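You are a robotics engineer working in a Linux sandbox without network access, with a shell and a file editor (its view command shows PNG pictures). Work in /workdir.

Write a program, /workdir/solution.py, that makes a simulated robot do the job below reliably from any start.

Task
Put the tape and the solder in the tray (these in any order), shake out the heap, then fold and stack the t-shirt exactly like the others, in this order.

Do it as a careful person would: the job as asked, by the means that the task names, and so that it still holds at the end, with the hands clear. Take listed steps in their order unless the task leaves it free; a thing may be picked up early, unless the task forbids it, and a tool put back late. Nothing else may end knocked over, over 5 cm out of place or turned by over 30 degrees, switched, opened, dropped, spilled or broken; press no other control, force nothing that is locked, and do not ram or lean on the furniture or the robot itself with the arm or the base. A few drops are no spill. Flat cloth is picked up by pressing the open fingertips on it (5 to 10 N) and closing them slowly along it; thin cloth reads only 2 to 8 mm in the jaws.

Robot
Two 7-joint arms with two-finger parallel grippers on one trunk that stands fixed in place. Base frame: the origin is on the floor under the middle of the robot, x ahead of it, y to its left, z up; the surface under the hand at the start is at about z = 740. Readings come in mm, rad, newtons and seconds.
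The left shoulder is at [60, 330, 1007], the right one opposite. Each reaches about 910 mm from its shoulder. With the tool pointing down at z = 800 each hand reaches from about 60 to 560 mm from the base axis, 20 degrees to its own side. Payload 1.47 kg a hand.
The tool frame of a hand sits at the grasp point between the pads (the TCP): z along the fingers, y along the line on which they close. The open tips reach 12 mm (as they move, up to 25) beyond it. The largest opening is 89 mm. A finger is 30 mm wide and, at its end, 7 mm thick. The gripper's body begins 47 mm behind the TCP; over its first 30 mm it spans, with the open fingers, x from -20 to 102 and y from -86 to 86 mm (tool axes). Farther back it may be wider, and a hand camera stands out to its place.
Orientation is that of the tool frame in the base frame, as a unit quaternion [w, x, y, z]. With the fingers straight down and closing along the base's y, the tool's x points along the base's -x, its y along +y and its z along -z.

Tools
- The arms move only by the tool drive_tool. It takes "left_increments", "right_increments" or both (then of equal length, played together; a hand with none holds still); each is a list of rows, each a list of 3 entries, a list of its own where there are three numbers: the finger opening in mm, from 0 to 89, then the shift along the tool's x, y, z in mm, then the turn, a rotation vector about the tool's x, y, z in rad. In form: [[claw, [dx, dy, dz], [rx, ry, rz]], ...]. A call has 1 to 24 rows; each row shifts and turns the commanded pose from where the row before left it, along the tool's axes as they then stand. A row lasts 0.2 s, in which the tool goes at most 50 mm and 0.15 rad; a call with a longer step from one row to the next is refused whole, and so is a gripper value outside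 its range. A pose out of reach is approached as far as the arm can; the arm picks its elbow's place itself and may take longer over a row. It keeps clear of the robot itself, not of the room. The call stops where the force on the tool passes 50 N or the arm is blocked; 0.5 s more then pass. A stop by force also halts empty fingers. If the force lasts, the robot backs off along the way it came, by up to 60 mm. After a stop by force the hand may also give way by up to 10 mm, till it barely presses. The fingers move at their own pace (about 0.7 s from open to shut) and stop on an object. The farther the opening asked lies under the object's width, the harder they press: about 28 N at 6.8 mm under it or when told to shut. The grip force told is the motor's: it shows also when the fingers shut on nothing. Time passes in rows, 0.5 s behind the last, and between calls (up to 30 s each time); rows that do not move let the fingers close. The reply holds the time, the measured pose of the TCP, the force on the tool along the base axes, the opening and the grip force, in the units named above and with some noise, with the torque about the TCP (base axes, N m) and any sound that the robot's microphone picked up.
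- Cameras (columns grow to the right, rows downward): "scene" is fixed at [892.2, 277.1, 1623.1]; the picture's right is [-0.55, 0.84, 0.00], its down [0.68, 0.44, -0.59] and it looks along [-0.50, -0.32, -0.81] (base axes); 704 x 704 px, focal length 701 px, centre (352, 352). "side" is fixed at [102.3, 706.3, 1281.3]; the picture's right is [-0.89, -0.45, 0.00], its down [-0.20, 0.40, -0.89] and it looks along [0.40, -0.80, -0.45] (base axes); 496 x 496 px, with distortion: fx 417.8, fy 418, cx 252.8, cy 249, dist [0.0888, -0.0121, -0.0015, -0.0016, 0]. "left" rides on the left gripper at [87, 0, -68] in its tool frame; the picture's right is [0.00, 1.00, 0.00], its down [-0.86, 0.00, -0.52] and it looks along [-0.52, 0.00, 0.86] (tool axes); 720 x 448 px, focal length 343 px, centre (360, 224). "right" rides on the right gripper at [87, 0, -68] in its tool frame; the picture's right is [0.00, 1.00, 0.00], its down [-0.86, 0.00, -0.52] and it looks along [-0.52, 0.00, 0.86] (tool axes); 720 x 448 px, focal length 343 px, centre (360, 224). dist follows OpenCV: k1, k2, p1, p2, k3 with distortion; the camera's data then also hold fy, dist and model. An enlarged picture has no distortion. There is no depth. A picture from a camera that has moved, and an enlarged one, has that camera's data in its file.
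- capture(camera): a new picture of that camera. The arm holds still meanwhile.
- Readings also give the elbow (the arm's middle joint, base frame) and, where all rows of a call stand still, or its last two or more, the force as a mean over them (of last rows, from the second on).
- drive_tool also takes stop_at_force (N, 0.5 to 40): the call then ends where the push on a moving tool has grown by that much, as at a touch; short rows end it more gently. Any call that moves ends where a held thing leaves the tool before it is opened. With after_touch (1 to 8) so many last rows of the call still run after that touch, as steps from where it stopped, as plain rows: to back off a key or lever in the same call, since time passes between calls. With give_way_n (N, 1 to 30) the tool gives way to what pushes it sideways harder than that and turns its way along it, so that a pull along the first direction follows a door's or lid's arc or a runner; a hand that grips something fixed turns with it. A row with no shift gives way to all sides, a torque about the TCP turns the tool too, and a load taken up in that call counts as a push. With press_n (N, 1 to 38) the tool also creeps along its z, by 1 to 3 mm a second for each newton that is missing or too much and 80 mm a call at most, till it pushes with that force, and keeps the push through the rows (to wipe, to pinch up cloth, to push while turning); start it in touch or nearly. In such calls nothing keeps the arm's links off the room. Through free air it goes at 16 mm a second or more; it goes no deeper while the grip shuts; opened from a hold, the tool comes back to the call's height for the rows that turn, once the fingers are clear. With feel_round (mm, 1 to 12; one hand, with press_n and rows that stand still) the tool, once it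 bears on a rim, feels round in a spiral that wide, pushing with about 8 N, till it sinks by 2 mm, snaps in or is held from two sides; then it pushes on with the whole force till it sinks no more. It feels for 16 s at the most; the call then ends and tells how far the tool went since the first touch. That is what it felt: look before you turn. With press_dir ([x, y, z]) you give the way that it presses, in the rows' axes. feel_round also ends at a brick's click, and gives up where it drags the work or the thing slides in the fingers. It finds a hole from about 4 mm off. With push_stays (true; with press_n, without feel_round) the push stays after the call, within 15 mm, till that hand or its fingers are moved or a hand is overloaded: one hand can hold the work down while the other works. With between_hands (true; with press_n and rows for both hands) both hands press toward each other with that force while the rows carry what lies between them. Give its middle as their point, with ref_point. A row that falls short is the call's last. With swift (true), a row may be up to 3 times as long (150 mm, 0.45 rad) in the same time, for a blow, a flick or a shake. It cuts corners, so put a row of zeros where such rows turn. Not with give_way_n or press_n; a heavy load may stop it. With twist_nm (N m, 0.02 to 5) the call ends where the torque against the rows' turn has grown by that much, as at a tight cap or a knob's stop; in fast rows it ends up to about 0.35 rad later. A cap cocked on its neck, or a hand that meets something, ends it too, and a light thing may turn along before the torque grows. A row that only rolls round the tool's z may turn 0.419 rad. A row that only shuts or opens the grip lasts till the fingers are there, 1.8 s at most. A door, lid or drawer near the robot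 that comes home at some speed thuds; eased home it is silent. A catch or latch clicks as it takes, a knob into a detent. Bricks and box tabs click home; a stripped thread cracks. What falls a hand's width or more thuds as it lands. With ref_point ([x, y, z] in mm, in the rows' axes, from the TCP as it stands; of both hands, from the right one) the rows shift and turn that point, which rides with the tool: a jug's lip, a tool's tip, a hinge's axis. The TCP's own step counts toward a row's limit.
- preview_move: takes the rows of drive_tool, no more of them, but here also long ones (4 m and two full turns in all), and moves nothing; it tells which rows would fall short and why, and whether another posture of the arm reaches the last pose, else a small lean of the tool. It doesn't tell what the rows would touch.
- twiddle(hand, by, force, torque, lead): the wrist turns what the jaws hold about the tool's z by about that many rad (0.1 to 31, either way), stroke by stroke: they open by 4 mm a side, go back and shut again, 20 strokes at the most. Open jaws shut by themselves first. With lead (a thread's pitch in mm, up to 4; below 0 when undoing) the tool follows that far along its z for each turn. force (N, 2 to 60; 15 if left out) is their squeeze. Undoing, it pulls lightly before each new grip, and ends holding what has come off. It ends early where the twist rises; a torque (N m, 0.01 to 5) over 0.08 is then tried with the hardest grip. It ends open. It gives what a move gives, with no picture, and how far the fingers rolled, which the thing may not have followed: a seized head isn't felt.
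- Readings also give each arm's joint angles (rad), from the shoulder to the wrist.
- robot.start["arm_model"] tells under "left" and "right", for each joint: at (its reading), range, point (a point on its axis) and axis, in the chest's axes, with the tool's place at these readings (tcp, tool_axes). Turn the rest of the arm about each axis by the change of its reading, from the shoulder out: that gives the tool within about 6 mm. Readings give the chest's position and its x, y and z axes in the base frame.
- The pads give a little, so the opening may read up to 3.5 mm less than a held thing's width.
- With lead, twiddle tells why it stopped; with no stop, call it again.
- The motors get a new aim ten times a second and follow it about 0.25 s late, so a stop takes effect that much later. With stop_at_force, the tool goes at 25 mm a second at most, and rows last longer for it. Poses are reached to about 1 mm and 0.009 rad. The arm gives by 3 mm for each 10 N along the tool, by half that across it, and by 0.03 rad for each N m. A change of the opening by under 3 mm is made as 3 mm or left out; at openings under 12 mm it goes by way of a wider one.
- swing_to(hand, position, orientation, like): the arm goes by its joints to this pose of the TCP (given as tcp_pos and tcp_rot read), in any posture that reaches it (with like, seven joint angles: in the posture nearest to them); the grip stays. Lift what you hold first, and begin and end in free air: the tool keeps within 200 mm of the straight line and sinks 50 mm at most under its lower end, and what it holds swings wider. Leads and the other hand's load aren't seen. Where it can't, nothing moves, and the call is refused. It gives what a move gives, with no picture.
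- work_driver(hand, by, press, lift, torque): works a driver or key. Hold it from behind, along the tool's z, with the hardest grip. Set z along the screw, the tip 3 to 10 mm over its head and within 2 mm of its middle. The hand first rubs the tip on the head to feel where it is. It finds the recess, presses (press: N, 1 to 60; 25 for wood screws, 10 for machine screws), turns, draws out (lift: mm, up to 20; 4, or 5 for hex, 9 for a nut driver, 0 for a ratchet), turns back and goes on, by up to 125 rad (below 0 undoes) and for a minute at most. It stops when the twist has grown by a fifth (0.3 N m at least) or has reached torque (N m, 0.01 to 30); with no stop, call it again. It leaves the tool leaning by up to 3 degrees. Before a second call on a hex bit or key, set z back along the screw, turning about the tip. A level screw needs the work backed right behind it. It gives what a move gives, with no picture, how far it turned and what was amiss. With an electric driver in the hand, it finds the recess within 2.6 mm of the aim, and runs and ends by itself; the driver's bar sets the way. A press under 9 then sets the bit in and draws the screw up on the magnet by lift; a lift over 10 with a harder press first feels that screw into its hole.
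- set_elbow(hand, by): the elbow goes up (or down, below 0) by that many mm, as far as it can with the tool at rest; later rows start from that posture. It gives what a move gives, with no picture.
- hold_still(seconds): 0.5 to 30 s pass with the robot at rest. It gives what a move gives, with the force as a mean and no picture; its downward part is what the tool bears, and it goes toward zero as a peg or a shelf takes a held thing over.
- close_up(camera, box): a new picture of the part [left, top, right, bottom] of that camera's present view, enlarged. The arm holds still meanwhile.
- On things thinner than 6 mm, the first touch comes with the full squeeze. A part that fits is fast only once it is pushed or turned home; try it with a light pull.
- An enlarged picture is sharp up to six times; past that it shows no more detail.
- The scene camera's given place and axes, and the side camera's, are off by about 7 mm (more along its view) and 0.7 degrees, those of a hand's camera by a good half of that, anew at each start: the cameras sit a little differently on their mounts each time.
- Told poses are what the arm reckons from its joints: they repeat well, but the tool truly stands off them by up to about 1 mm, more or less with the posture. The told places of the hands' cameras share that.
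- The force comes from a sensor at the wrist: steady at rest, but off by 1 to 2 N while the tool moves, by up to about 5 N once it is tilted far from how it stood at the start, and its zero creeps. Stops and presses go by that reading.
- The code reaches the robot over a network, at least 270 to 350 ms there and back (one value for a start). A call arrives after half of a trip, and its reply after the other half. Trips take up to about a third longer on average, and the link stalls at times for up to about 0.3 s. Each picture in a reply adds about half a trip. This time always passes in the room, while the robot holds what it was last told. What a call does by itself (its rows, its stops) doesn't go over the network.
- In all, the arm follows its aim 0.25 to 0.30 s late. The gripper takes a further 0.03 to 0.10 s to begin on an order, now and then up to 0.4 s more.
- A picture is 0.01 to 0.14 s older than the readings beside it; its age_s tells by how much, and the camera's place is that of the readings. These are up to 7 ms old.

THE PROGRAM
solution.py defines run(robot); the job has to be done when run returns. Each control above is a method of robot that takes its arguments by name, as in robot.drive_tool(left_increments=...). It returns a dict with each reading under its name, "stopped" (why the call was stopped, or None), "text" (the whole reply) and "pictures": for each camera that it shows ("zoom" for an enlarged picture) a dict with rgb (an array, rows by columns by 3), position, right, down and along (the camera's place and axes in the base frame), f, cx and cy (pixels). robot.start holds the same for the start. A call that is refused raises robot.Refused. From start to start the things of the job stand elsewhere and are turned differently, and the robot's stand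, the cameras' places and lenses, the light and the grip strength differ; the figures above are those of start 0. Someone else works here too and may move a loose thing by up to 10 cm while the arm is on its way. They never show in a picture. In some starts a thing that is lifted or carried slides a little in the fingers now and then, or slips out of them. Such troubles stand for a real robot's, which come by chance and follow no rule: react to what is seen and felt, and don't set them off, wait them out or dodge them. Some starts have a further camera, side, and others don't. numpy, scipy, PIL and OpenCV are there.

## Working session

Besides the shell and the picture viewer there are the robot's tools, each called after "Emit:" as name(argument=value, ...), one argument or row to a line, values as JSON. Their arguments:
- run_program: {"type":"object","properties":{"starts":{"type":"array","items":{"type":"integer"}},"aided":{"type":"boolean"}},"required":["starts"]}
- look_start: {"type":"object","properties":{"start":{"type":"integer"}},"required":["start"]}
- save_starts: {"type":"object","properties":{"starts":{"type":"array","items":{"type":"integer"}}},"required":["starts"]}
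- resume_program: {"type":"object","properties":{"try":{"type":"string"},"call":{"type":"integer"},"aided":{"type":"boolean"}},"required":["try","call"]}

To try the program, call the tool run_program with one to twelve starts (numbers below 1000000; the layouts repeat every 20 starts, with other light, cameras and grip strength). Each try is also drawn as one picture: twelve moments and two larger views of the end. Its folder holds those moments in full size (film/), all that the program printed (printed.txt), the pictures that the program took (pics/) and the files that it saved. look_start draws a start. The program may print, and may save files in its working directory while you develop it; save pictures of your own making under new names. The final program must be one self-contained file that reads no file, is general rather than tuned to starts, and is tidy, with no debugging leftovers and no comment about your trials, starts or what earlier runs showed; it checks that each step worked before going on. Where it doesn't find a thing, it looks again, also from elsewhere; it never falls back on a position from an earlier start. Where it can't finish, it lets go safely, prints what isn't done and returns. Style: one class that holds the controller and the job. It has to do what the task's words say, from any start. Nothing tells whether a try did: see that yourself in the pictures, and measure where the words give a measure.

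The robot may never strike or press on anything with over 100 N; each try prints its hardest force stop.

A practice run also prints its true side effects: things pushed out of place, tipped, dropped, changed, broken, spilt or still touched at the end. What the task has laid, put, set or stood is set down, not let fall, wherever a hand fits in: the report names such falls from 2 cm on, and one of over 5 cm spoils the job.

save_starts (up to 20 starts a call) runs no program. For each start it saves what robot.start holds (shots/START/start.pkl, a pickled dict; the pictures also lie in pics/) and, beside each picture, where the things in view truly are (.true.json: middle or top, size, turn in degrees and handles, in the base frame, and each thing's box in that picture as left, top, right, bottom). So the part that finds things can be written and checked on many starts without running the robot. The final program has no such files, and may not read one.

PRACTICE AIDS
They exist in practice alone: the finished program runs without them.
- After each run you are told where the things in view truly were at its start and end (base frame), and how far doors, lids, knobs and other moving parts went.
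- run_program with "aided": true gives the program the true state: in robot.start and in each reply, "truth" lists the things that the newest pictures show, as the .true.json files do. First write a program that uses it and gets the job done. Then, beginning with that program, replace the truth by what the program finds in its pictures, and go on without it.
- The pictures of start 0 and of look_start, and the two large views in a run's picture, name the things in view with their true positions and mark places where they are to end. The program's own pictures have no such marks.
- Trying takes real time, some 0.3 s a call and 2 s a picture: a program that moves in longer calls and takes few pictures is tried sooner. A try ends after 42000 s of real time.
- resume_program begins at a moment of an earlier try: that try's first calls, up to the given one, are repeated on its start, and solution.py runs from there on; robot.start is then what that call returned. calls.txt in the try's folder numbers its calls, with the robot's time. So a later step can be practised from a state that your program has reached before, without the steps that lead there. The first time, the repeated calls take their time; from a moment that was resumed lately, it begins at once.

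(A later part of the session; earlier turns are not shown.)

Emit:
run_program(
  starts=[88,89,90,91,92,93,94,95,96,97,98,99],
)

```text
start 88: the program ran to its end; ended at 1785 s after 684 calls; force stops 0; side effects: none; picture: runs/051_start88/film.png
truly, at the start (base frame, mm): tape middle [365.0, -44.0, 749.0], turned -76.0 degrees; tray top [404.0, 90.0, 744.0], turned -80.0 degrees; solder middle [379.0, -450.0, 752.0], turned 110.0 degrees; red t-shirt middle [646.0, -219.0, 779.0], its own corners (two of the hem, then the upper outer ends) [[518.0, -214.0, 742.0], [658.0, -184.0, 741.0], [543.0, -326.0, 742.0], [561.0, -151.0, 741.0]], the middle of its top edge [781.0, -251.0, 744.0], 13% lying open; tray middle [404.0, 90.0, 753.0], turned -80.0 degrees
truly, at the end (base frame, mm): tape middle [398.0, 110.0, 753.0], turned -76.0 degrees; tray top [405.0, 89.0, 744.0], turned -80.0 degrees; solder middle [427.0, 59.0, 756.0], turned 111.0 degrees; red t-shirt middle [497.0, -670.0, 794.0], its own corners (two of the hem, then the upper outer ends) [[618.0, -619.0, 786.0], [570.0, -778.0, 787.0], [584.0, -808.0, 783.0], [608.0, -576.0, 789.0]], the middle of its top edge [698.0, -683.0, 781.0], 30% lying open; tray middle [405.0, 89.0, 753.0], turned -80.0 degrees; folded red t-shirt middle [514.0, -660.0, 769.0], turned -91.0 degrees
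shirt: a side did not fold straight
shirt: a side ends short of theirs, its collar is out of place
shaking out: the right hand holds no cloth
shirt: its collar is out of place
The job is done.

start 89: the program ran to its end; ended at 2083 s after 787 calls; force stops 0; side effects: none; picture: runs/051_start89/film.png
truly, at the start (base frame, mm): tape middle [337.0, -50.0, 749.0], turned -81.0 degrees; tray top [459.0, 87.0, 744.0], turned -75.0 degrees; solder middle [388.0, -409.0, 752.0], turned 103.0 degrees; red t-shirt middle [646.0, -219.0, 779.0], its own corners (two of the hem, then the upper outer ends) [[518.0, -214.0, 742.0], [658.0, -184.0, 741.0], [543.0, -326.0, 742.0], [561.0, -151.0, 741.0]], the middle of its top edge [781.0, -251.0, 744.0], 13% lying open; tray middle [459.0, 87.0, 753.0], turned -75.0 degrees
truly, at the end (base frame, mm): tape middle [450.0, 109.0, 753.0], turned -81.0 degrees; tray top [459.0, 85.0, 744.0], turned -75.0 degrees; solder middle [485.0, 57.0, 756.0], turned 102.0 degrees; red t-shirt middle [508.0, -667.0, 794.0], its own corners (two of the hem, then the upper outer ends) [[632.0, -603.0, 782.0], [575.0, -734.0, 788.0], [625.0, -766.0, 784.0], [614.0, -587.0, 794.0]], the middle of its top edge [705.0, -663.0, 769.0], 31% lying open; tray middle [459.0, 85.0, 753.0], turned -75.0 degrees; folded red t-shirt middle [512.0, -663.0, 769.0], turned -91.0 degrees
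shaking out: the right hand holds no cloth
shirt: it is not the size of the others, its edges are not over theirs, something sticks out, it is not square
shirt: its collar is out of place
shirt: it is not the size of the others, its edges are not over theirs, something sticks out, it is not square, its collar is out of place
The job is done.

start 90: the program ran to its end; ended at 1480 s after 582 calls; force stops 0; side effects: none; picture: runs/051_start90/film.png
truly, at the start (base frame, mm): tape middle [380.0, -84.0, 749.0], turned -94.0 degrees; tray top [399.0, 81.0, 744.0], turned -108.0 degrees; solder middle [353.0, -474.0, 752.0], turned 111.0 degrees; red t-shirt middle [646.0, -219.0, 779.0], its own corners (two of the hem, then the upper outer ends) [[518.0, -214.0, 742.0], [658.0, -184.0, 741.0], [543.0, -326.0, 742.0], [561.0, -151.0, 741.0]], the middle of its top edge [781.0, -251.0, 744.0], 13% lying open; tray middle [399.0, 81.0, 753.0], turned -108.0 degrees
truly, at the end (base frame, mm): tape middle [405.0, 104.0, 753.0], turned -93.0 degrees; tray top [399.0, 81.0, 744.0], turned -107.0 degrees; solder middle [405.0, 44.0, 756.0], turned 110.0 degrees; red t-shirt middle [492.0, -702.0, 793.0], its own corners (two of the hem, then the upper outer ends) [[610.0, -651.0, 792.0], [611.0, -791.0, 788.0], [585.0, -753.0, 801.0], [587.0, -608.0, 803.0]], the middle of its top edge [677.0, -702.0, 784.0], 29% lying open; tray middle [399.0, 81.0, 753.0], turned -107.0 degrees; folded red t-shirt middle [511.0, -702.0, 769.0], turned -90.0 degrees
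shirt: it is not the size of the others, its edges are not over theirs, it is not square, its collar is out of place
shirt: it is not the size of the others, a side ends short of theirs
shirt: a side did not fold straight
The job is done.

start 91: the program ran to its end; ended at 444 s after 200 calls; force stops 0; side effects: none; picture: runs/051_start91/film.png
truly, at the start (base frame, mm): tape middle [356.0, -37.0, 749.0], turned -68.0 degrees; tray top [418.0, 134.0, 744.0], turned -107.0 degrees; solder middle [378.0, -440.0, 752.0], turned 84.0 degrees; red t-shirt middle [641.0, -240.0, 793.0], its own corners (two of the hem, then the upper outer ends) [[736.0, -268.0, 742.0], [687.0, -249.0, 741.0], [739.0, -159.0, 753.0], [719.0, -193.0, 744.0]], the middle of its top edge [617.0, -242.0, 833.0], 12% lying open; tray middle [418.0, 134.0, 753.0], turned -107.0 degrees
truly, at the end (base frame, mm): tape middle [425.0, 158.0, 753.0], turned -68.0 degrees; tray top [418.0, 133.0, 744.0], turned -107.0 degrees; solder middle [425.0, 95.0, 756.0], turned 84.0 degrees; red t-shirt middle [490.0, -684.0, 793.0], its own corners (two of the hem, then the upper outer ends) [[594.0, -608.0, 792.0], [608.0, -748.0, 784.0], [614.0, -739.0, 785.0], [570.0, -576.0, 801.0]], the middle of its top edge [684.0, -667.0, 781.0], 30% lying open; tray middle [418.0, 133.0, 753.0], turned -107.0 degrees; folded red t-shirt middle [505.0, -687.0, 769.0], turned -87.0 degrees
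The job is done.

start 92: the program ran to its end; ended at 923 s after 374 calls; force stops 0; side effects: none; picture: runs/051_start92/film.png
truly, at the start (base frame, mm): tape middle [346.0, -86.0, 749.0], turned -107.0 degrees; tray top [454.0, 84.0, 744.0], turned -73.0 degrees; solder middle [373.0, -408.0, 752.0], turned 71.0 degrees; red t-shirt middle [651.0, -219.0, 793.0], its own corners (two of the hem, then the upper outer ends) [[556.0, -192.0, 742.0], [605.0, -211.0, 741.0], [553.0, -301.0, 753.0], [573.0, -267.0, 744.0]], the middle of its top edge [675.0, -218.0, 833.0], 12% lying open; tray middle [454.0, 84.0, 753.0], turned -73.0 degrees
truly, at the end (base frame, mm): tape middle [447.0, 105.0, 753.0], turned -105.0 degrees; tray top [457.0, 80.0, 744.0], turned -72.0 degrees; solder middle [483.0, 58.0, 756.0], turned 73.0 degrees; red t-shirt middle [531.0, -714.0, 794.0], its own corners (two of the hem, then the upper outer ends) [[642.0, -669.0, 786.0], [658.0, -795.0, 787.0], [632.0, -745.0, 796.0], [597.0, -665.0, 807.0]], the middle of its top edge [715.0, -692.0, 781.0], 28% lying open; tray middle [457.0, 80.0, 753.0], turned -72.0 degrees; folded red t-shirt middle [534.0, -711.0, 769.0], turned -87.0 degrees
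solder: the grip is empty
shirt: its edges are not over theirs, its collar is out of place
shaking out: stopped in row 14 (right hand): the held thing left the tool; the commanded pose is now the measured one
The job is done.

start 93: the program ran to its end; ended at 771 s after 309 calls; force stops 0; side effects: none; picture: runs/051_start93/film.png
truly, at the start (base frame, mm): tape middle [366.0, -41.0, 749.0], turned -96.0 degrees; tray top [431.0, 117.0, 744.0], turned -73.0 degrees; solder middle [403.0, -467.0, 752.0], turned 117.0 degrees; red t-shirt middle [641.0, -240.0, 793.0], its own corners (two of the hem, then the upper outer ends) [[736.0, -268.0, 742.0], [687.0, -249.0, 741.0], [739.0, -159.0, 753.0], [719.0, -193.0, 744.0]], the middle of its top edge [617.0, -242.0, 833.0], 12% lying open; tray middle [431.0, 117.0, 753.0], turned -73.0 degrees
truly, at the end (base frame, mm): tape middle [419.0, 142.0, 753.0], turned -94.0 degrees; tray top [428.0, 116.0, 744.0], turned -72.0 degrees; solder middle [453.0, 95.0, 756.0], turned 118.0 degrees; red t-shirt middle [552.0, -689.0, 795.0], its own corners (two of the hem, then the upper outer ends) [[680.0, -657.0, 781.0], [622.0, -769.0, 786.0], [660.0, -774.0, 795.0], [674.0, -571.0, 791.0]], the middle of its top edge [744.0, -720.0, 779.0], 29% lying open; tray middle [428.0, 116.0, 753.0], turned -72.0 degrees; folded red t-shirt middle [557.0, -686.0, 769.0], turned -95.0 degrees
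shirt: a side did not fold straight
The job is done.

start 94: the program ran to its end; ended at 1139 s after 439 calls; force stops 0; side effects: none; picture: runs/051_start94/film.png
truly, at the start (base frame, mm): tape middle [339.0, -41.0, 749.0], turned -100.0 degrees; tray top [472.0, 78.0, 744.0], turned -112.0 degrees; solder middle [402.0, -423.0, 752.0], turned 103.0 degrees; red t-shirt middle [651.0, -219.0, 793.0], its own corners (two of the hem, then the upper outer ends) [[556.0, -192.0, 742.0], [605.0, -210.0, 741.0], [553.0, -300.0, 753.0], [573.0, -267.0, 744.0]], the middle of its top edge [675.0, -217.0, 833.0], 12% lying open; tray middle [472.0, 78.0, 753.0], turned -112.0 degrees
truly, at the end (base frame, mm): tape middle [480.0, 105.0, 753.0], turned -99.0 degrees; tray top [470.0, 80.0, 744.0], turned -111.0 degrees; solder middle [475.0, 45.0, 756.0], turned 104.0 degrees; red t-shirt middle [549.0, -667.0, 793.0], its own corners (two of the hem, then the upper outer ends) [[660.0, -580.0, 787.0], [655.0, -737.0, 787.0], [668.0, -713.0, 781.0], [640.0, -558.0, 799.0]], the middle of its top edge [742.0, -647.0, 781.0], 31% lying open; tray middle [470.0, 80.0, 753.0], turned -111.0 degrees; folded red t-shirt middle [564.0, -668.0, 769.0], turned -87.0 degrees
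shirt: its edges are not over theirs, something sticks out, it is not square
The job is done.

start 95: the program ran to its end; ended at 614 s after 251 calls; force stops 0; side effects: none; picture: runs/051_start95/film.png
truly, at the start (base frame, mm): tape middle [408.0, -21.0, 749.0], turned -79.0 degrees; tray top [402.0, 140.0, 744.0], turned -89.0 degrees; solder middle [395.0, -452.0, 752.0], turned 121.0 degrees; red t-shirt middle [646.0, -241.0, 779.0], its own corners (two of the hem, then the upper outer ends) [[774.0, -246.0, 742.0], [634.0, -275.0, 741.0], [749.0, -133.0, 742.0], [731.0, -308.0, 741.0]], the middle of its top edge [512.0, -209.0, 744.0], 13% lying open; tray middle [402.0, 140.0, 753.0], turned -89.0 degrees
truly, at the end (base frame, mm): tape middle [402.0, 163.0, 753.0], turned -78.0 degrees; tray top [403.0, 138.0, 744.0], turned -88.0 degrees; solder middle [421.0, 105.0, 756.0], turned 122.0 degrees; red t-shirt middle [490.0, -708.0, 792.0], its own corners (two of the hem, then the upper outer ends) [[609.0, -670.0, 784.0], [599.0, -797.0, 784.0], [586.0, -826.0, 792.0], [594.0, -641.0, 792.0]], the middle of its top edge [683.0, -727.0, 781.0], 30% lying open; tray middle [403.0, 138.0, 753.0], turned -88.0 degrees; folded red t-shirt middle [507.0, -703.0, 769.0], turned -96.0 degrees
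The job is done.

start 96: the program ran to its end; ended at 3608 s after 1336 calls; force stops 0; side effects: none; picture: runs/051_start96/film.png
truly, at the start (base frame, mm): tape middle [385.0, -33.0, 749.0], turned -117.0 degrees; tray top [449.0, 113.0, 744.0], turned -115.0 degrees; solder middle [398.0, -406.0, 752.0], turned 119.0 degrees; red t-shirt middle [646.0, -241.0, 779.0], its own corners (two of the hem, then the upper outer ends) [[774.0, -246.0, 742.0], [634.0, -275.0, 741.0], [749.0, -133.0, 742.0], [731.0, -308.0, 741.0]], the middle of its top edge [512.0, -209.0, 744.0], 13% lying open; tray middle [449.0, 113.0, 753.0], turned -115.0 degrees
truly, at the end (base frame, mm): tape middle [459.0, 140.0, 753.0], turned -117.0 degrees; tray top [448.0, 114.0, 744.0], turned -114.0 degrees; solder middle [450.0, 78.0, 756.0], turned 119.0 degrees; red t-shirt middle [492.0, -727.0, 795.0], its own corners (two of the hem, then the upper outer ends) [[586.0, -662.0, 787.0], [586.0, -787.0, 781.0], [615.0, -789.0, 800.0], [589.0, -626.0, 786.0]], the middle of its top edge [691.0, -707.0, 774.0], 30% lying open; tray middle [448.0, 114.0, 753.0], turned -114.0 degrees; folded red t-shirt middle [500.0, -722.0, 769.0], turned -87.0 degrees
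shirt: it was folded too narrow
shirt: it was folded too narrow
shirt: something sticks out
shirt: it is not the size of the others, its edges are not over theirs, its collar is out of place
shirt: a side ends short of theirs, its collar is out of place
shirt: it is not the size of the others
shirt: its collar is out of place
The job is done.

start 97: the program ran to its end; ended at 897 s after 349 calls; force stops 0; side effects: none; picture: runs/051_start97/film.png
truly, at the start (base frame, mm): tape middle [383.0, -36.0, 749.0], turned -67.0 degrees; tray top [458.0, 140.0, 744.0], turned -107.0 degrees; solder middle [354.0, -404.0, 752.0], turned 128.0 degrees; red t-shirt middle [646.0, -241.0, 779.0], its own corners (two of the hem, then the upper outer ends) [[774.0, -246.0, 742.0], [634.0, -275.0, 741.0], [749.0, -133.0, 742.0], [731.0, -308.0, 741.0]], the middle of its top edge [512.0, -209.0, 744.0], 13% lying open; tray middle [458.0, 140.0, 753.0], turned -107.0 degrees
truly, at the end (base frame, mm): tape middle [462.0, 163.0, 753.0], turned -66.0 degrees; tray top [455.0, 141.0, 744.0], turned -107.0 degrees; solder middle [462.0, 103.0, 756.0], turned 129.0 degrees; red t-shirt middle [549.0, -674.0, 795.0], its own corners (two of the hem, then the upper outer ends) [[635.0, -600.0, 787.0], [650.0, -737.0, 791.0], [674.0, -710.0, 781.0], [604.0, -523.0, 784.0]], the middle of its top edge [741.0, -617.0, 781.0], 30% lying open; tray middle [455.0, 141.0, 753.0], turned -107.0 degrees; folded red t-shirt middle [566.0, -667.0, 769.0], turned -75.0 degrees
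shirt: it was folded too narrow
The job is done.

start 98: the program ran to its end; ended at 941 s after 376 calls; force stops 0; side effects: none; picture: runs/051_start98/film.png
truly, at the start (base frame, mm): tape middle [388.0, -45.0, 749.0], turned -91.0 degrees; tray top [468.0, 118.0, 744.0], turned -75.0 degrees; solder middle [391.0, -443.0, 752.0], turned 76.0 degrees; red t-shirt middle [651.0, -219.0, 793.0], its own corners (two of the hem, then the upper outer ends) [[556.0, -192.0, 742.0], [605.0, -210.0, 741.0], [553.0, -300.0, 753.0], [573.0, -267.0, 744.0]], the middle of its top edge [675.0, -217.0, 833.0], 12% lying open; tray middle [468.0, 118.0, 753.0], turned -75.0 degrees
truly, at the end (base frame, mm): tape middle [463.0, 143.0, 753.0], turned -90.0 degrees; tray top [470.0, 116.0, 744.0], turned -75.0 degrees; solder middle [494.0, 93.0, 756.0], turned 76.0 degrees; red t-shirt middle [489.0, -693.0, 795.0], its own corners (two of the hem, then the upper outer ends) [[599.0, -629.0, 785.0], [586.0, -787.0, 781.0], [613.0, -757.0, 783.0], [579.0, -585.0, 800.0]], the middle of its top edge [684.0, -682.0, 783.0], 29% lying open; tray middle [470.0, 116.0, 753.0], turned -75.0 degrees; folded red t-shirt middle [501.0, -687.0, 769.0], turned -85.0 degrees
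shirt: it is not the size of the others, something sticks out
The job is done.

start 99: the program ran to its end; ended at 1833 s after 703 calls; force stops 0; side effects: none; picture: runs/051_start99/film.png
truly, at the start (base frame, mm): tape middle [365.0, -100.0, 749.0], turned -71.0 degrees; tray top [437.0, 100.0, 744.0], turned -79.0 degrees; solder middle [356.0, -467.0, 752.0], turned 112.0 degrees; red t-shirt middle [651.0, -219.0, 793.0], its own corners (two of the hem, then the upper outer ends) [[556.0, -192.0, 742.0], [605.0, -210.0, 741.0], [553.0, -300.0, 753.0], [573.0, -267.0, 744.0]], the middle of its top edge [675.0, -217.0, 833.0], 12% lying open; tray middle [437.0, 100.0, 753.0], turned -79.0 degrees
truly, at the end (base frame, mm): tape middle [435.0, 123.0, 753.0], turned -69.0 degrees; tray top [440.0, 99.0, 744.0], turned -78.0 degrees; solder middle [465.0, 70.0, 756.0], turned 113.0 degrees; red t-shirt middle [513.0, -732.0, 795.0], its own corners (two of the hem, then the upper outer ends) [[633.0, -679.0, 790.0], [619.0, -775.0, 787.0], [628.0, -824.0, 782.0], [601.0, -630.0, 798.0]], the middle of its top edge [696.0, -726.0, 781.0], 29% lying open; tray middle [440.0, 99.0, 753.0], turned -78.0 degrees; folded red t-shirt middle [526.0, -725.0, 769.0], turned -89.0 degrees
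shirt: something sticks out, it is not square, its collar is out of place
shirt: its edges are not over theirs
shirt: it is not the size of the others, its edges are not over theirs
The job is done.
```

```bash
cd /workdir && cat > dev/t051.txt <<'E'
88 514 -660 -91
89 512 -663 -91
90 511 -702 -90
91 505 -687 -87
92 534 -711 -87
93 557 -686 -95
94 564 -668 -87
95 507 -703 -96
96 500 -722 -87
97 566 -667 -75
98 501 -687 -85
99 526 -725 -89
E
python dev/ends.py view/en051.png 051 dev/t051.txt; python dev/stacks.py view/st051.png 051 >/dev/null; python dev/passes.py 051
```

```text
051_start88 mount [-1,1,-6] tilt -2.0 print [10,-10] far 187 near 192 L [137,145] R [142,151] box [379,296] rect [290,380]
051_start89 mount [0,-3,-7] tilt 0.6 print [26,2] far 199 near 179 L [146,155] R [142,145] box [378,300] rect [294,378]
051_start90 mount [3,-3,-10] tilt 2.0 print [-8,-2] far 183 near 190 L [136,141] R [140,150] box [373,291] rect [291,371]
051_start91 mount [-3,-1,0] tilt 5.4 print [6,6] far 189 near 189 L [147,152] R [140,147] box [378,299] rect [297,376]
051_start92 mount [2,-1,4] tilt 2.8 print [20,6] far 196 near 174 L [132,136] R [146,154] box [370,290] rect [290,368]
051_start93 mount [1,2,-4] tilt -5.2 print [14,-10] far 194 near 182 L [138,148] R [144,154] box [376,302] rect [303,369]
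051_start94 mount [0,-3,-2] tilt 5.4 print [6,4] far 192 near 187 L [150,153] R [142,150] box [379,303] rect [303,377]
051_start95 mount [0,-1,4] tilt 1.8 print [0,-6] far 186 near 192 L [132,136] R [144,150] box [378,286] rect [285,378]
051_start96 mount [0,-1,5] tilt 3.4 print [20,0] far 196 near 186 L [145,149] R [142,151] box [382,300] rect [301,376]
051_start97 mount [-2,-2,3] tilt 0.6 print [12,-5] far 190 near 190 L [143,148] R [139,145] box [380,293] rect [290,380]
051_start98 mount [-1,-2,-5] tilt 0.8 print [14,-11] far 187 near 186 L [137,141] R [140,143] box [373,284] rect [284,373]
051_start99 mount [2,1,4] tilt -0.6 print [-2,-11] far 185 near 184 L [132,139] R [151,155] box [369,294] rect [288,369]
051_start88.0 no stack ['[131,145]', '[112,156]']
051_start88.1 fold  1.1@346 L [125,132,128] R [107,126,124] | larger [-11,-4] beyond [-11,5,0,-9] stick [4,5] along -14 across 3 off 10 tilt 2
051_start88.2 fold -5.1@347 L [125,143,141] R [105,123,131] | larger [-9,7] beyond [-15,7,6,0] stick [7,5] along -18 across -1 off 1 tilt 3
051_start88.3 fold -2.1@331 L [129,143,139] R [103,129,136] | larger [1,6] beyond [1,3,0,3] stick [10,9] along 12 across -8 off -9 tilt -2
051_start89.0 fold -0.1@337 L [127,149,147] R [110,122,109] | larger [0,41] beyond [10,6,-10,34] stick [5,28] along 21 across -2 off -5 tilt -4
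051_start89.1 fold -3.1@337 L [117,135,134] R [109,130,113] | larger [1,-2] beyond [9,4,-8,-6] stick [3,5] along 26 across 2 off 8 tilt 1
051_start89.2 no stack ['[140,150]', '[76,147]']
051_start89.3 fold -2.1@340 L [128,142,135] R [109,125,112] | larger [0,12] beyond [7,11,-7,1] stick [11,3] along 21 across 1 off 2 tilt 1
051_start90.0 fold  0.3@334 L [130,141,123] R [94,129,128] | larger [1,24] beyond [0,10,1,14] stick [10,10] along 7 across -7 off -9 tilt -5
051_start90.1 no stack ['[123,172]', '[236,296]']
051_start90.2 fold -1.5@340 L [124,138,136] R [96,124,118] | larger [-3,2] beyond [-3,0,0,2] stick [6,9] along -5 across 0 off 1 tilt 1
051_start91.0 fold -3.0@335 L [120,141,147] R [110,129,107] | larger [2,10] beyond [4,10,-2,0] stick [5,8] along 8 across 1 off 7 tilt 4
051_start92.0 fold -1.6@326 L [120,136,124] R [120,142,130] | larger [3,16] beyond [16,3,-13,13] stick [5,10] along 44 across 5 off 3 tilt 1
051_start92.1 fold -5.1@348 L [118,128,126] R [122,130,128] | larger [-6,0] beyond [4,-3,-9,3] stick [4,8] along 15 across 14 off 12 tilt 2
051_start93.0 no stack ['[121,148]', '[87,119]']
051_start93.1 fold  2.3@339 L [117,134,143] R [109,122,118] | larger [-2,10] beyond [4,5,-5,5] stick [12,9] along 12 across -7 off -9 tilt -5
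051_start94.0 fold  0.4@337 L [130,143,152] R [107,123,142] | larger [-3,13] beyond [-1,-4,-3,17] stick [5,24] along 1 across -3 off -4 tilt 1
051_start94.1 fold -1.0@331 L [129,142,142] R [113,126,130] | larger [3,12] beyond [4,9,-2,3] stick [3,8] along 7 across 0 off 5 tilt 4
051_start95.0 fold -0.6@337 L [125,139,133] R [115,129,125] | larger [1,-3] beyond [3,-3,-2,0] stick [6,5] along 5 across 0 off -2 tilt 1
051_start96.0 no stack ['[122,132]', '[108,126]']
051_start96.1 no stack ['[119,137]', '[109,123]']
051_start96.2 fold -2.2@340 L [127,141,133] R [94,132,111] | larger [-3,11] beyond [-2,7,-1,3] stick [14,8] along 8 across 1 off 0 tilt 0
051_start96.3 fold -1.6@325 L [151,144,121] R [100,133,124] | larger [1,29] beyond [4,12,-3,18] stick [6,9] along 21 across -17 off -19 tilt -5
051_start96.4 fold -0.4@344 L [132,140,138] R [111,133,111] | larger [-6,1] beyond [-9,6,3,-5] stick [8,7] along -13 across 0 off 5 tilt -1
051_start96.5 fold -2.6@340 L [120,136,143] R [106,130,123] | larger [1,18] beyond [2,6,-1,12] stick [10,8] along 2 across -2 off -5 tilt -1
051_start96.6 fold -1.9@342 L [125,141,164] R [107,132,124] | larger [-5,6] beyond [-10,5,6,0] stick [9,5] along -15 across 0 off 1 tilt -4
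051_start96.7 fold -10.4@339 L [115,138,146] R [111,129,106] | larger [7,11] beyond [2,4,5,7] stick [5,11] along 16 across -2 off 0 tilt 2
051_start97.0 no stack ['[127,136]', '[101,123]']
051_start97.1 fold -2.0@330 L [124,144,162] R [106,124,112] | larger [4,6] beyond [4,5,0,1] stick [8,6] along 14 across -7 off -5 tilt 0
051_start98.0 fold  1.5@337 L [128,142,131] R [110,133,136] | larger [0,19] beyond [5,10,-5,9] stick [18,6] along 5 across 6 off 0 tilt 1
051_start98.1 fold  0.8@336 L [120,133,137] R [92,127,127] | larger [-5,-7] beyond [1,-4,-5,-4] stick [3,3] along 15 across -10 off -10 tilt 0
051_start99.0 fold  3.8@343 L [125,139,132] R [108,118,108] | larger [-5,9] beyond [-7,-2,2,11] stick [7,18] along -12 across 1 off 1 tilt 1
051_start99.1 fold  5.1@332 L [115,137,129] R [113,123,102] | larger [-1,16] beyond [0,0,-2,16] stick [5,12] along 4 across 6 off 1 tilt -1
051_start99.2 fold  1.6@343 L [131,145,136] R [112,134,133] | larger [-5,18] beyond [-1,2,-4,16] stick [8,8] along -3 across 0 off -7 tilt -2
051_start99.3 fold  2.8@336 L [123,142,144] R [97,126,124] | larger [-6,6] beyond [-5,0,-2,6] stick [10,5] along -3 across -3 off -8 tilt -1
```

View /workdir/view/en051.png

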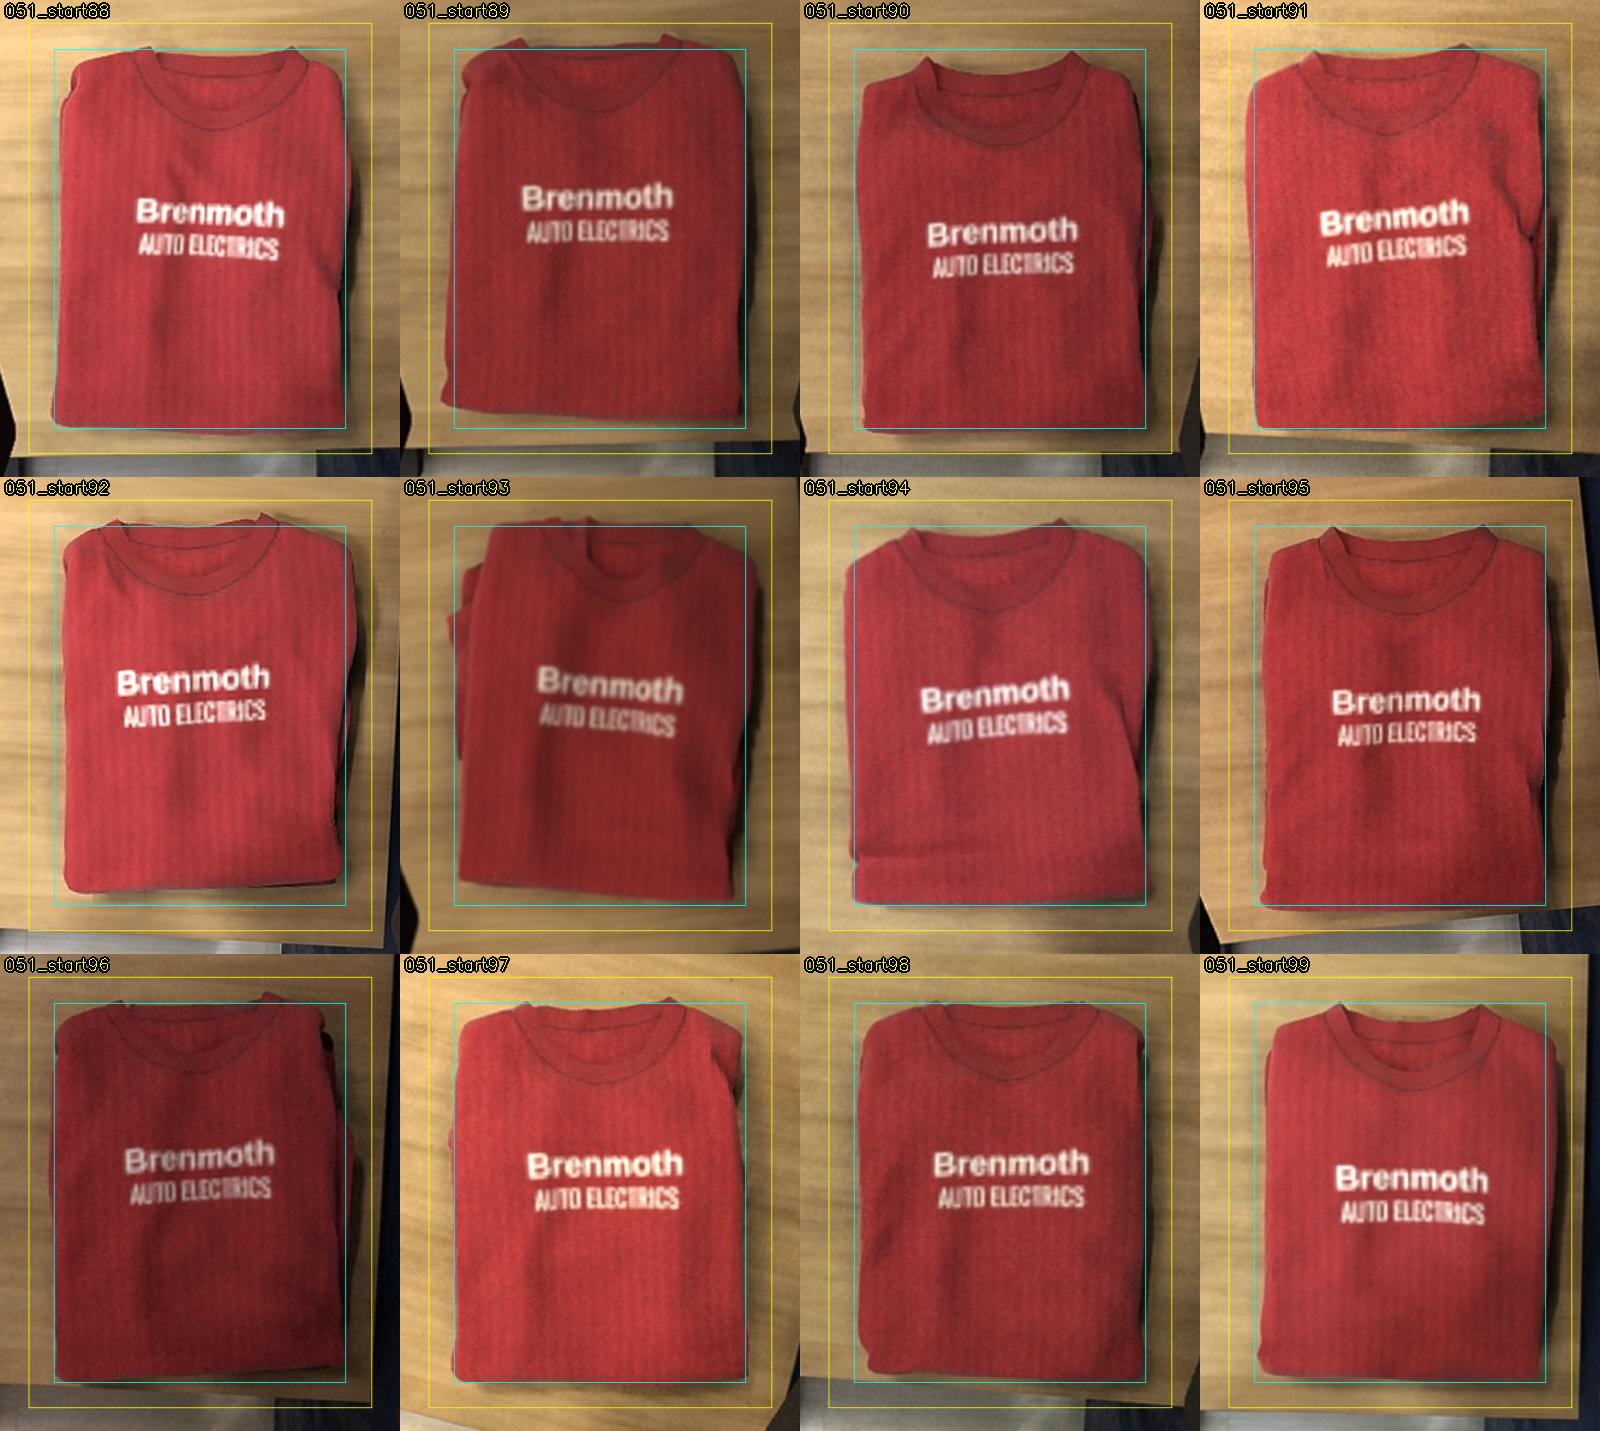

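```bash
cd /workdir && cmp solution.py runs/051_start88/solution.py && echo same && wc -l solution.py && ls runs | tail -20 && cat dev/t051.txt
```

```text
same
1126 solution.py
049_start81
049_start82
049_start83
049_start84
049_start85
049_start86
049_start87
050_start87
051_start88
051_start89
051_start90
051_start91
051_start92
051_start93
051_start94
051_start95
051_start96
051_start97
051_start98
051_start99
88 514 -660 -91
89 512 -663 -91
90 511 -702 -90
91 505 -687 -87
92 534 -711 -87
93 557 -686 -95
94 564 -668 -87
95 507 -703 -96
96 500 -722 -87
97 566 -667 -75
98 501 -687 -85
99 526 -725 -89
```

View /workdir/view/en051.png

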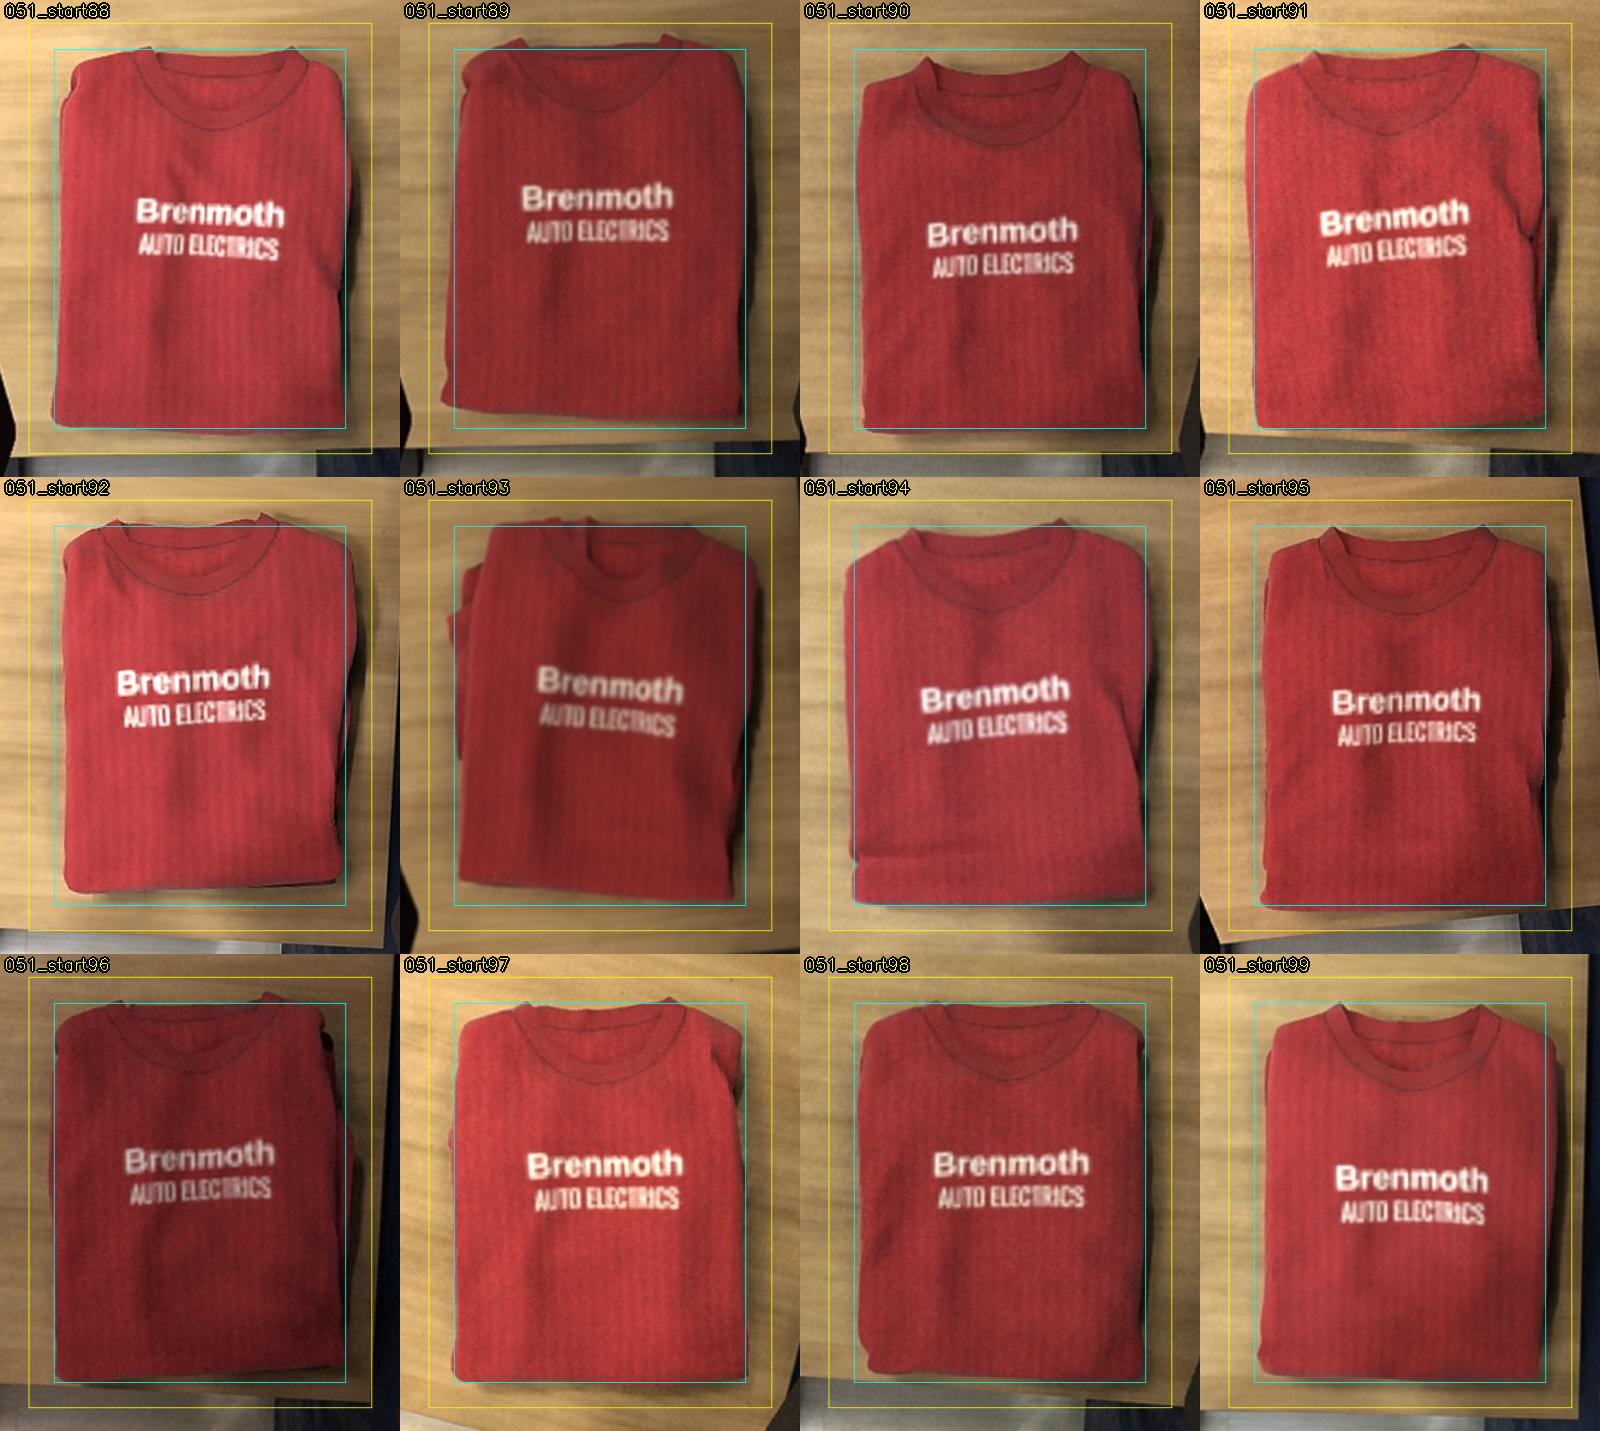

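```bash
cd /workdir && for s in 88 89 90 91 92 93 94 95 96 97 98 99; do echo "== $s"; cat runs/051_start$s/printed.txt | cut -c1-200; done; ls runs/051_start93
```

```text
== 88
shirt: a side did not fold straight
shirt: a side ends short of theirs, its collar is out of place
shaking out: the right hand holds no cloth
shirt: its collar is out of place
The job is done.
== 89
shaking out: the right hand holds no cloth
shirt: it is not the size of the others, its edges are not over theirs, something sticks out, it is not square
shirt: its collar is out of place
shirt: it is not the size of the others, its edges are not over theirs, something sticks out, it is not square, its collar is out of place
The job is done.
== 90
shirt: it is not the size of the others, its edges are not over theirs, it is not square, its collar is out of place
shirt: it is not the size of the others, a side ends short of theirs
shirt: a side did not fold straight
The job is done.
== 91
The job is done.
== 92
solder: the grip is empty
shirt: its edges are not over theirs, its collar is out of place
shaking out: stopped in row 14 (right hand): the held thing left the tool; the commanded pose is now the measured one
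The job is done.
== 93
shirt: a side did not fold straight
The job is done.
== 94
shirt: its edges are not over theirs, something sticks out, it is not square
The job is done.
== 95
The job is done.
== 96
shirt: it was folded too narrow
shirt: it was folded too narrow
shirt: something sticks out
shirt: it is not the size of the others, its edges are not over theirs, its collar is out of place
shirt: a side ends short of theirs, its collar is out of place
shirt: it is not the size of the others
shirt: its collar is out of place
The job is done.
== 97
shirt: it was folded too narrow
The job is done.
== 98
shirt: it is not the size of the others, something sticks out
The job is done.
== 99
shirt: something sticks out, it is not square, its collar is out of place
shirt: its edges are not over theirs
shirt: it is not the size of the others, its edges are not over theirs
The job is done.
calls.txt
film
film.png
pics
printed.txt
solution.py
```

```bash
cd /workdir && python -m py_compile solution.py && grep -nE "open\(|truth|imwrite|imread|pickle|np\.(load|save)|^import|^from|^class |^def |TODO|debug|trial|start [0-9]" solution.py; grep -n "#" solution.py | cut -c1-170 | head -60
```

```text
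2:from contextlib import contextmanager, suppress
4:import cv2
5:import numpy as np
6:from scipy import ndimage, optimize
7:from scipy.spatial.transform import Rotation
43:class Trouble(Exception):
47:def unit(degrees):
51:def heading(vector):
55:def wrap(angle, period=360):
59:def norm(vector):
63:def at(xy, z):
67:def turned(points, degrees):
72:def tool(azimuth, tilt=0.0):
77:def tip_length(opening):
82:class Job:
1125:def run(robot):
14:# The open fingertips as a hand's camera should have them: their distance, and their middle (right, down, ahead).
17:# Pictures are resampled onto a plan of the table, indexed [x, y].
22:# Diameter and height of the small things, and their place in the tray: along it to the left, and across it.
31:# One half of the t-shirt's pattern: across from its middle, up from its hem.
35:# Folds are round and take up cloth: these mirror lines, from the shirt's middle and from its hem, give that size.
38:# The least opening at which shut fingers hold cloth, and the farthest from its shoulder that a hand can pinch.
94:    # ---------------------------------------------------------------- moving
209:    # ---------------------------------------------------------------- seeing
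318:    # ---------------------------------------------------------------- tape, solder and tray
423:    # ---------------------------------------------------------------- the shape of the shirt
584:    # ---------------------------------------------------------------- handling cloth
695:    # ---------------------------------------------------------------- shaking out
887:    # ---------------------------------------------------------------- folding
968:    # ---------------------------------------------------------------- stacking
982:            # On the wall's side the hand leans over the pile; elsewhere its tips reach in under the top shirt.
1019:        # The shirt lands turned over, so a slant of its fold is mirrored.
1056:        # The limits are tighter than those of a neat fold, to leave room for errors of measurement.
1080:    # ---------------------------------------------------------------- the job
```

```bash
cd /workdir && cmp solution.py runs/051_start99/solution.py && echo "solution.py is the version that was tried" && grep -c "^shirt:" runs/051_start*/printed.txt
```

```text
solution.py is the version that was tried
runs/051_start88/printed.txt:3
runs/051_start89/printed.txt:3
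runs/051_start90/printed.txt:3
runs/051_start91/printed.txt:0
runs/051_start92/printed.txt:1
runs/051_start93/printed.txt:1
runs/051_start94/printed.txt:1
runs/051_start95/printed.txt:0
runs/051_start96/printed.txt:7
runs/051_start97/printed.txt:1
runs/051_start98/printed.txt:1
runs/051_start99/printed.txt:3
```

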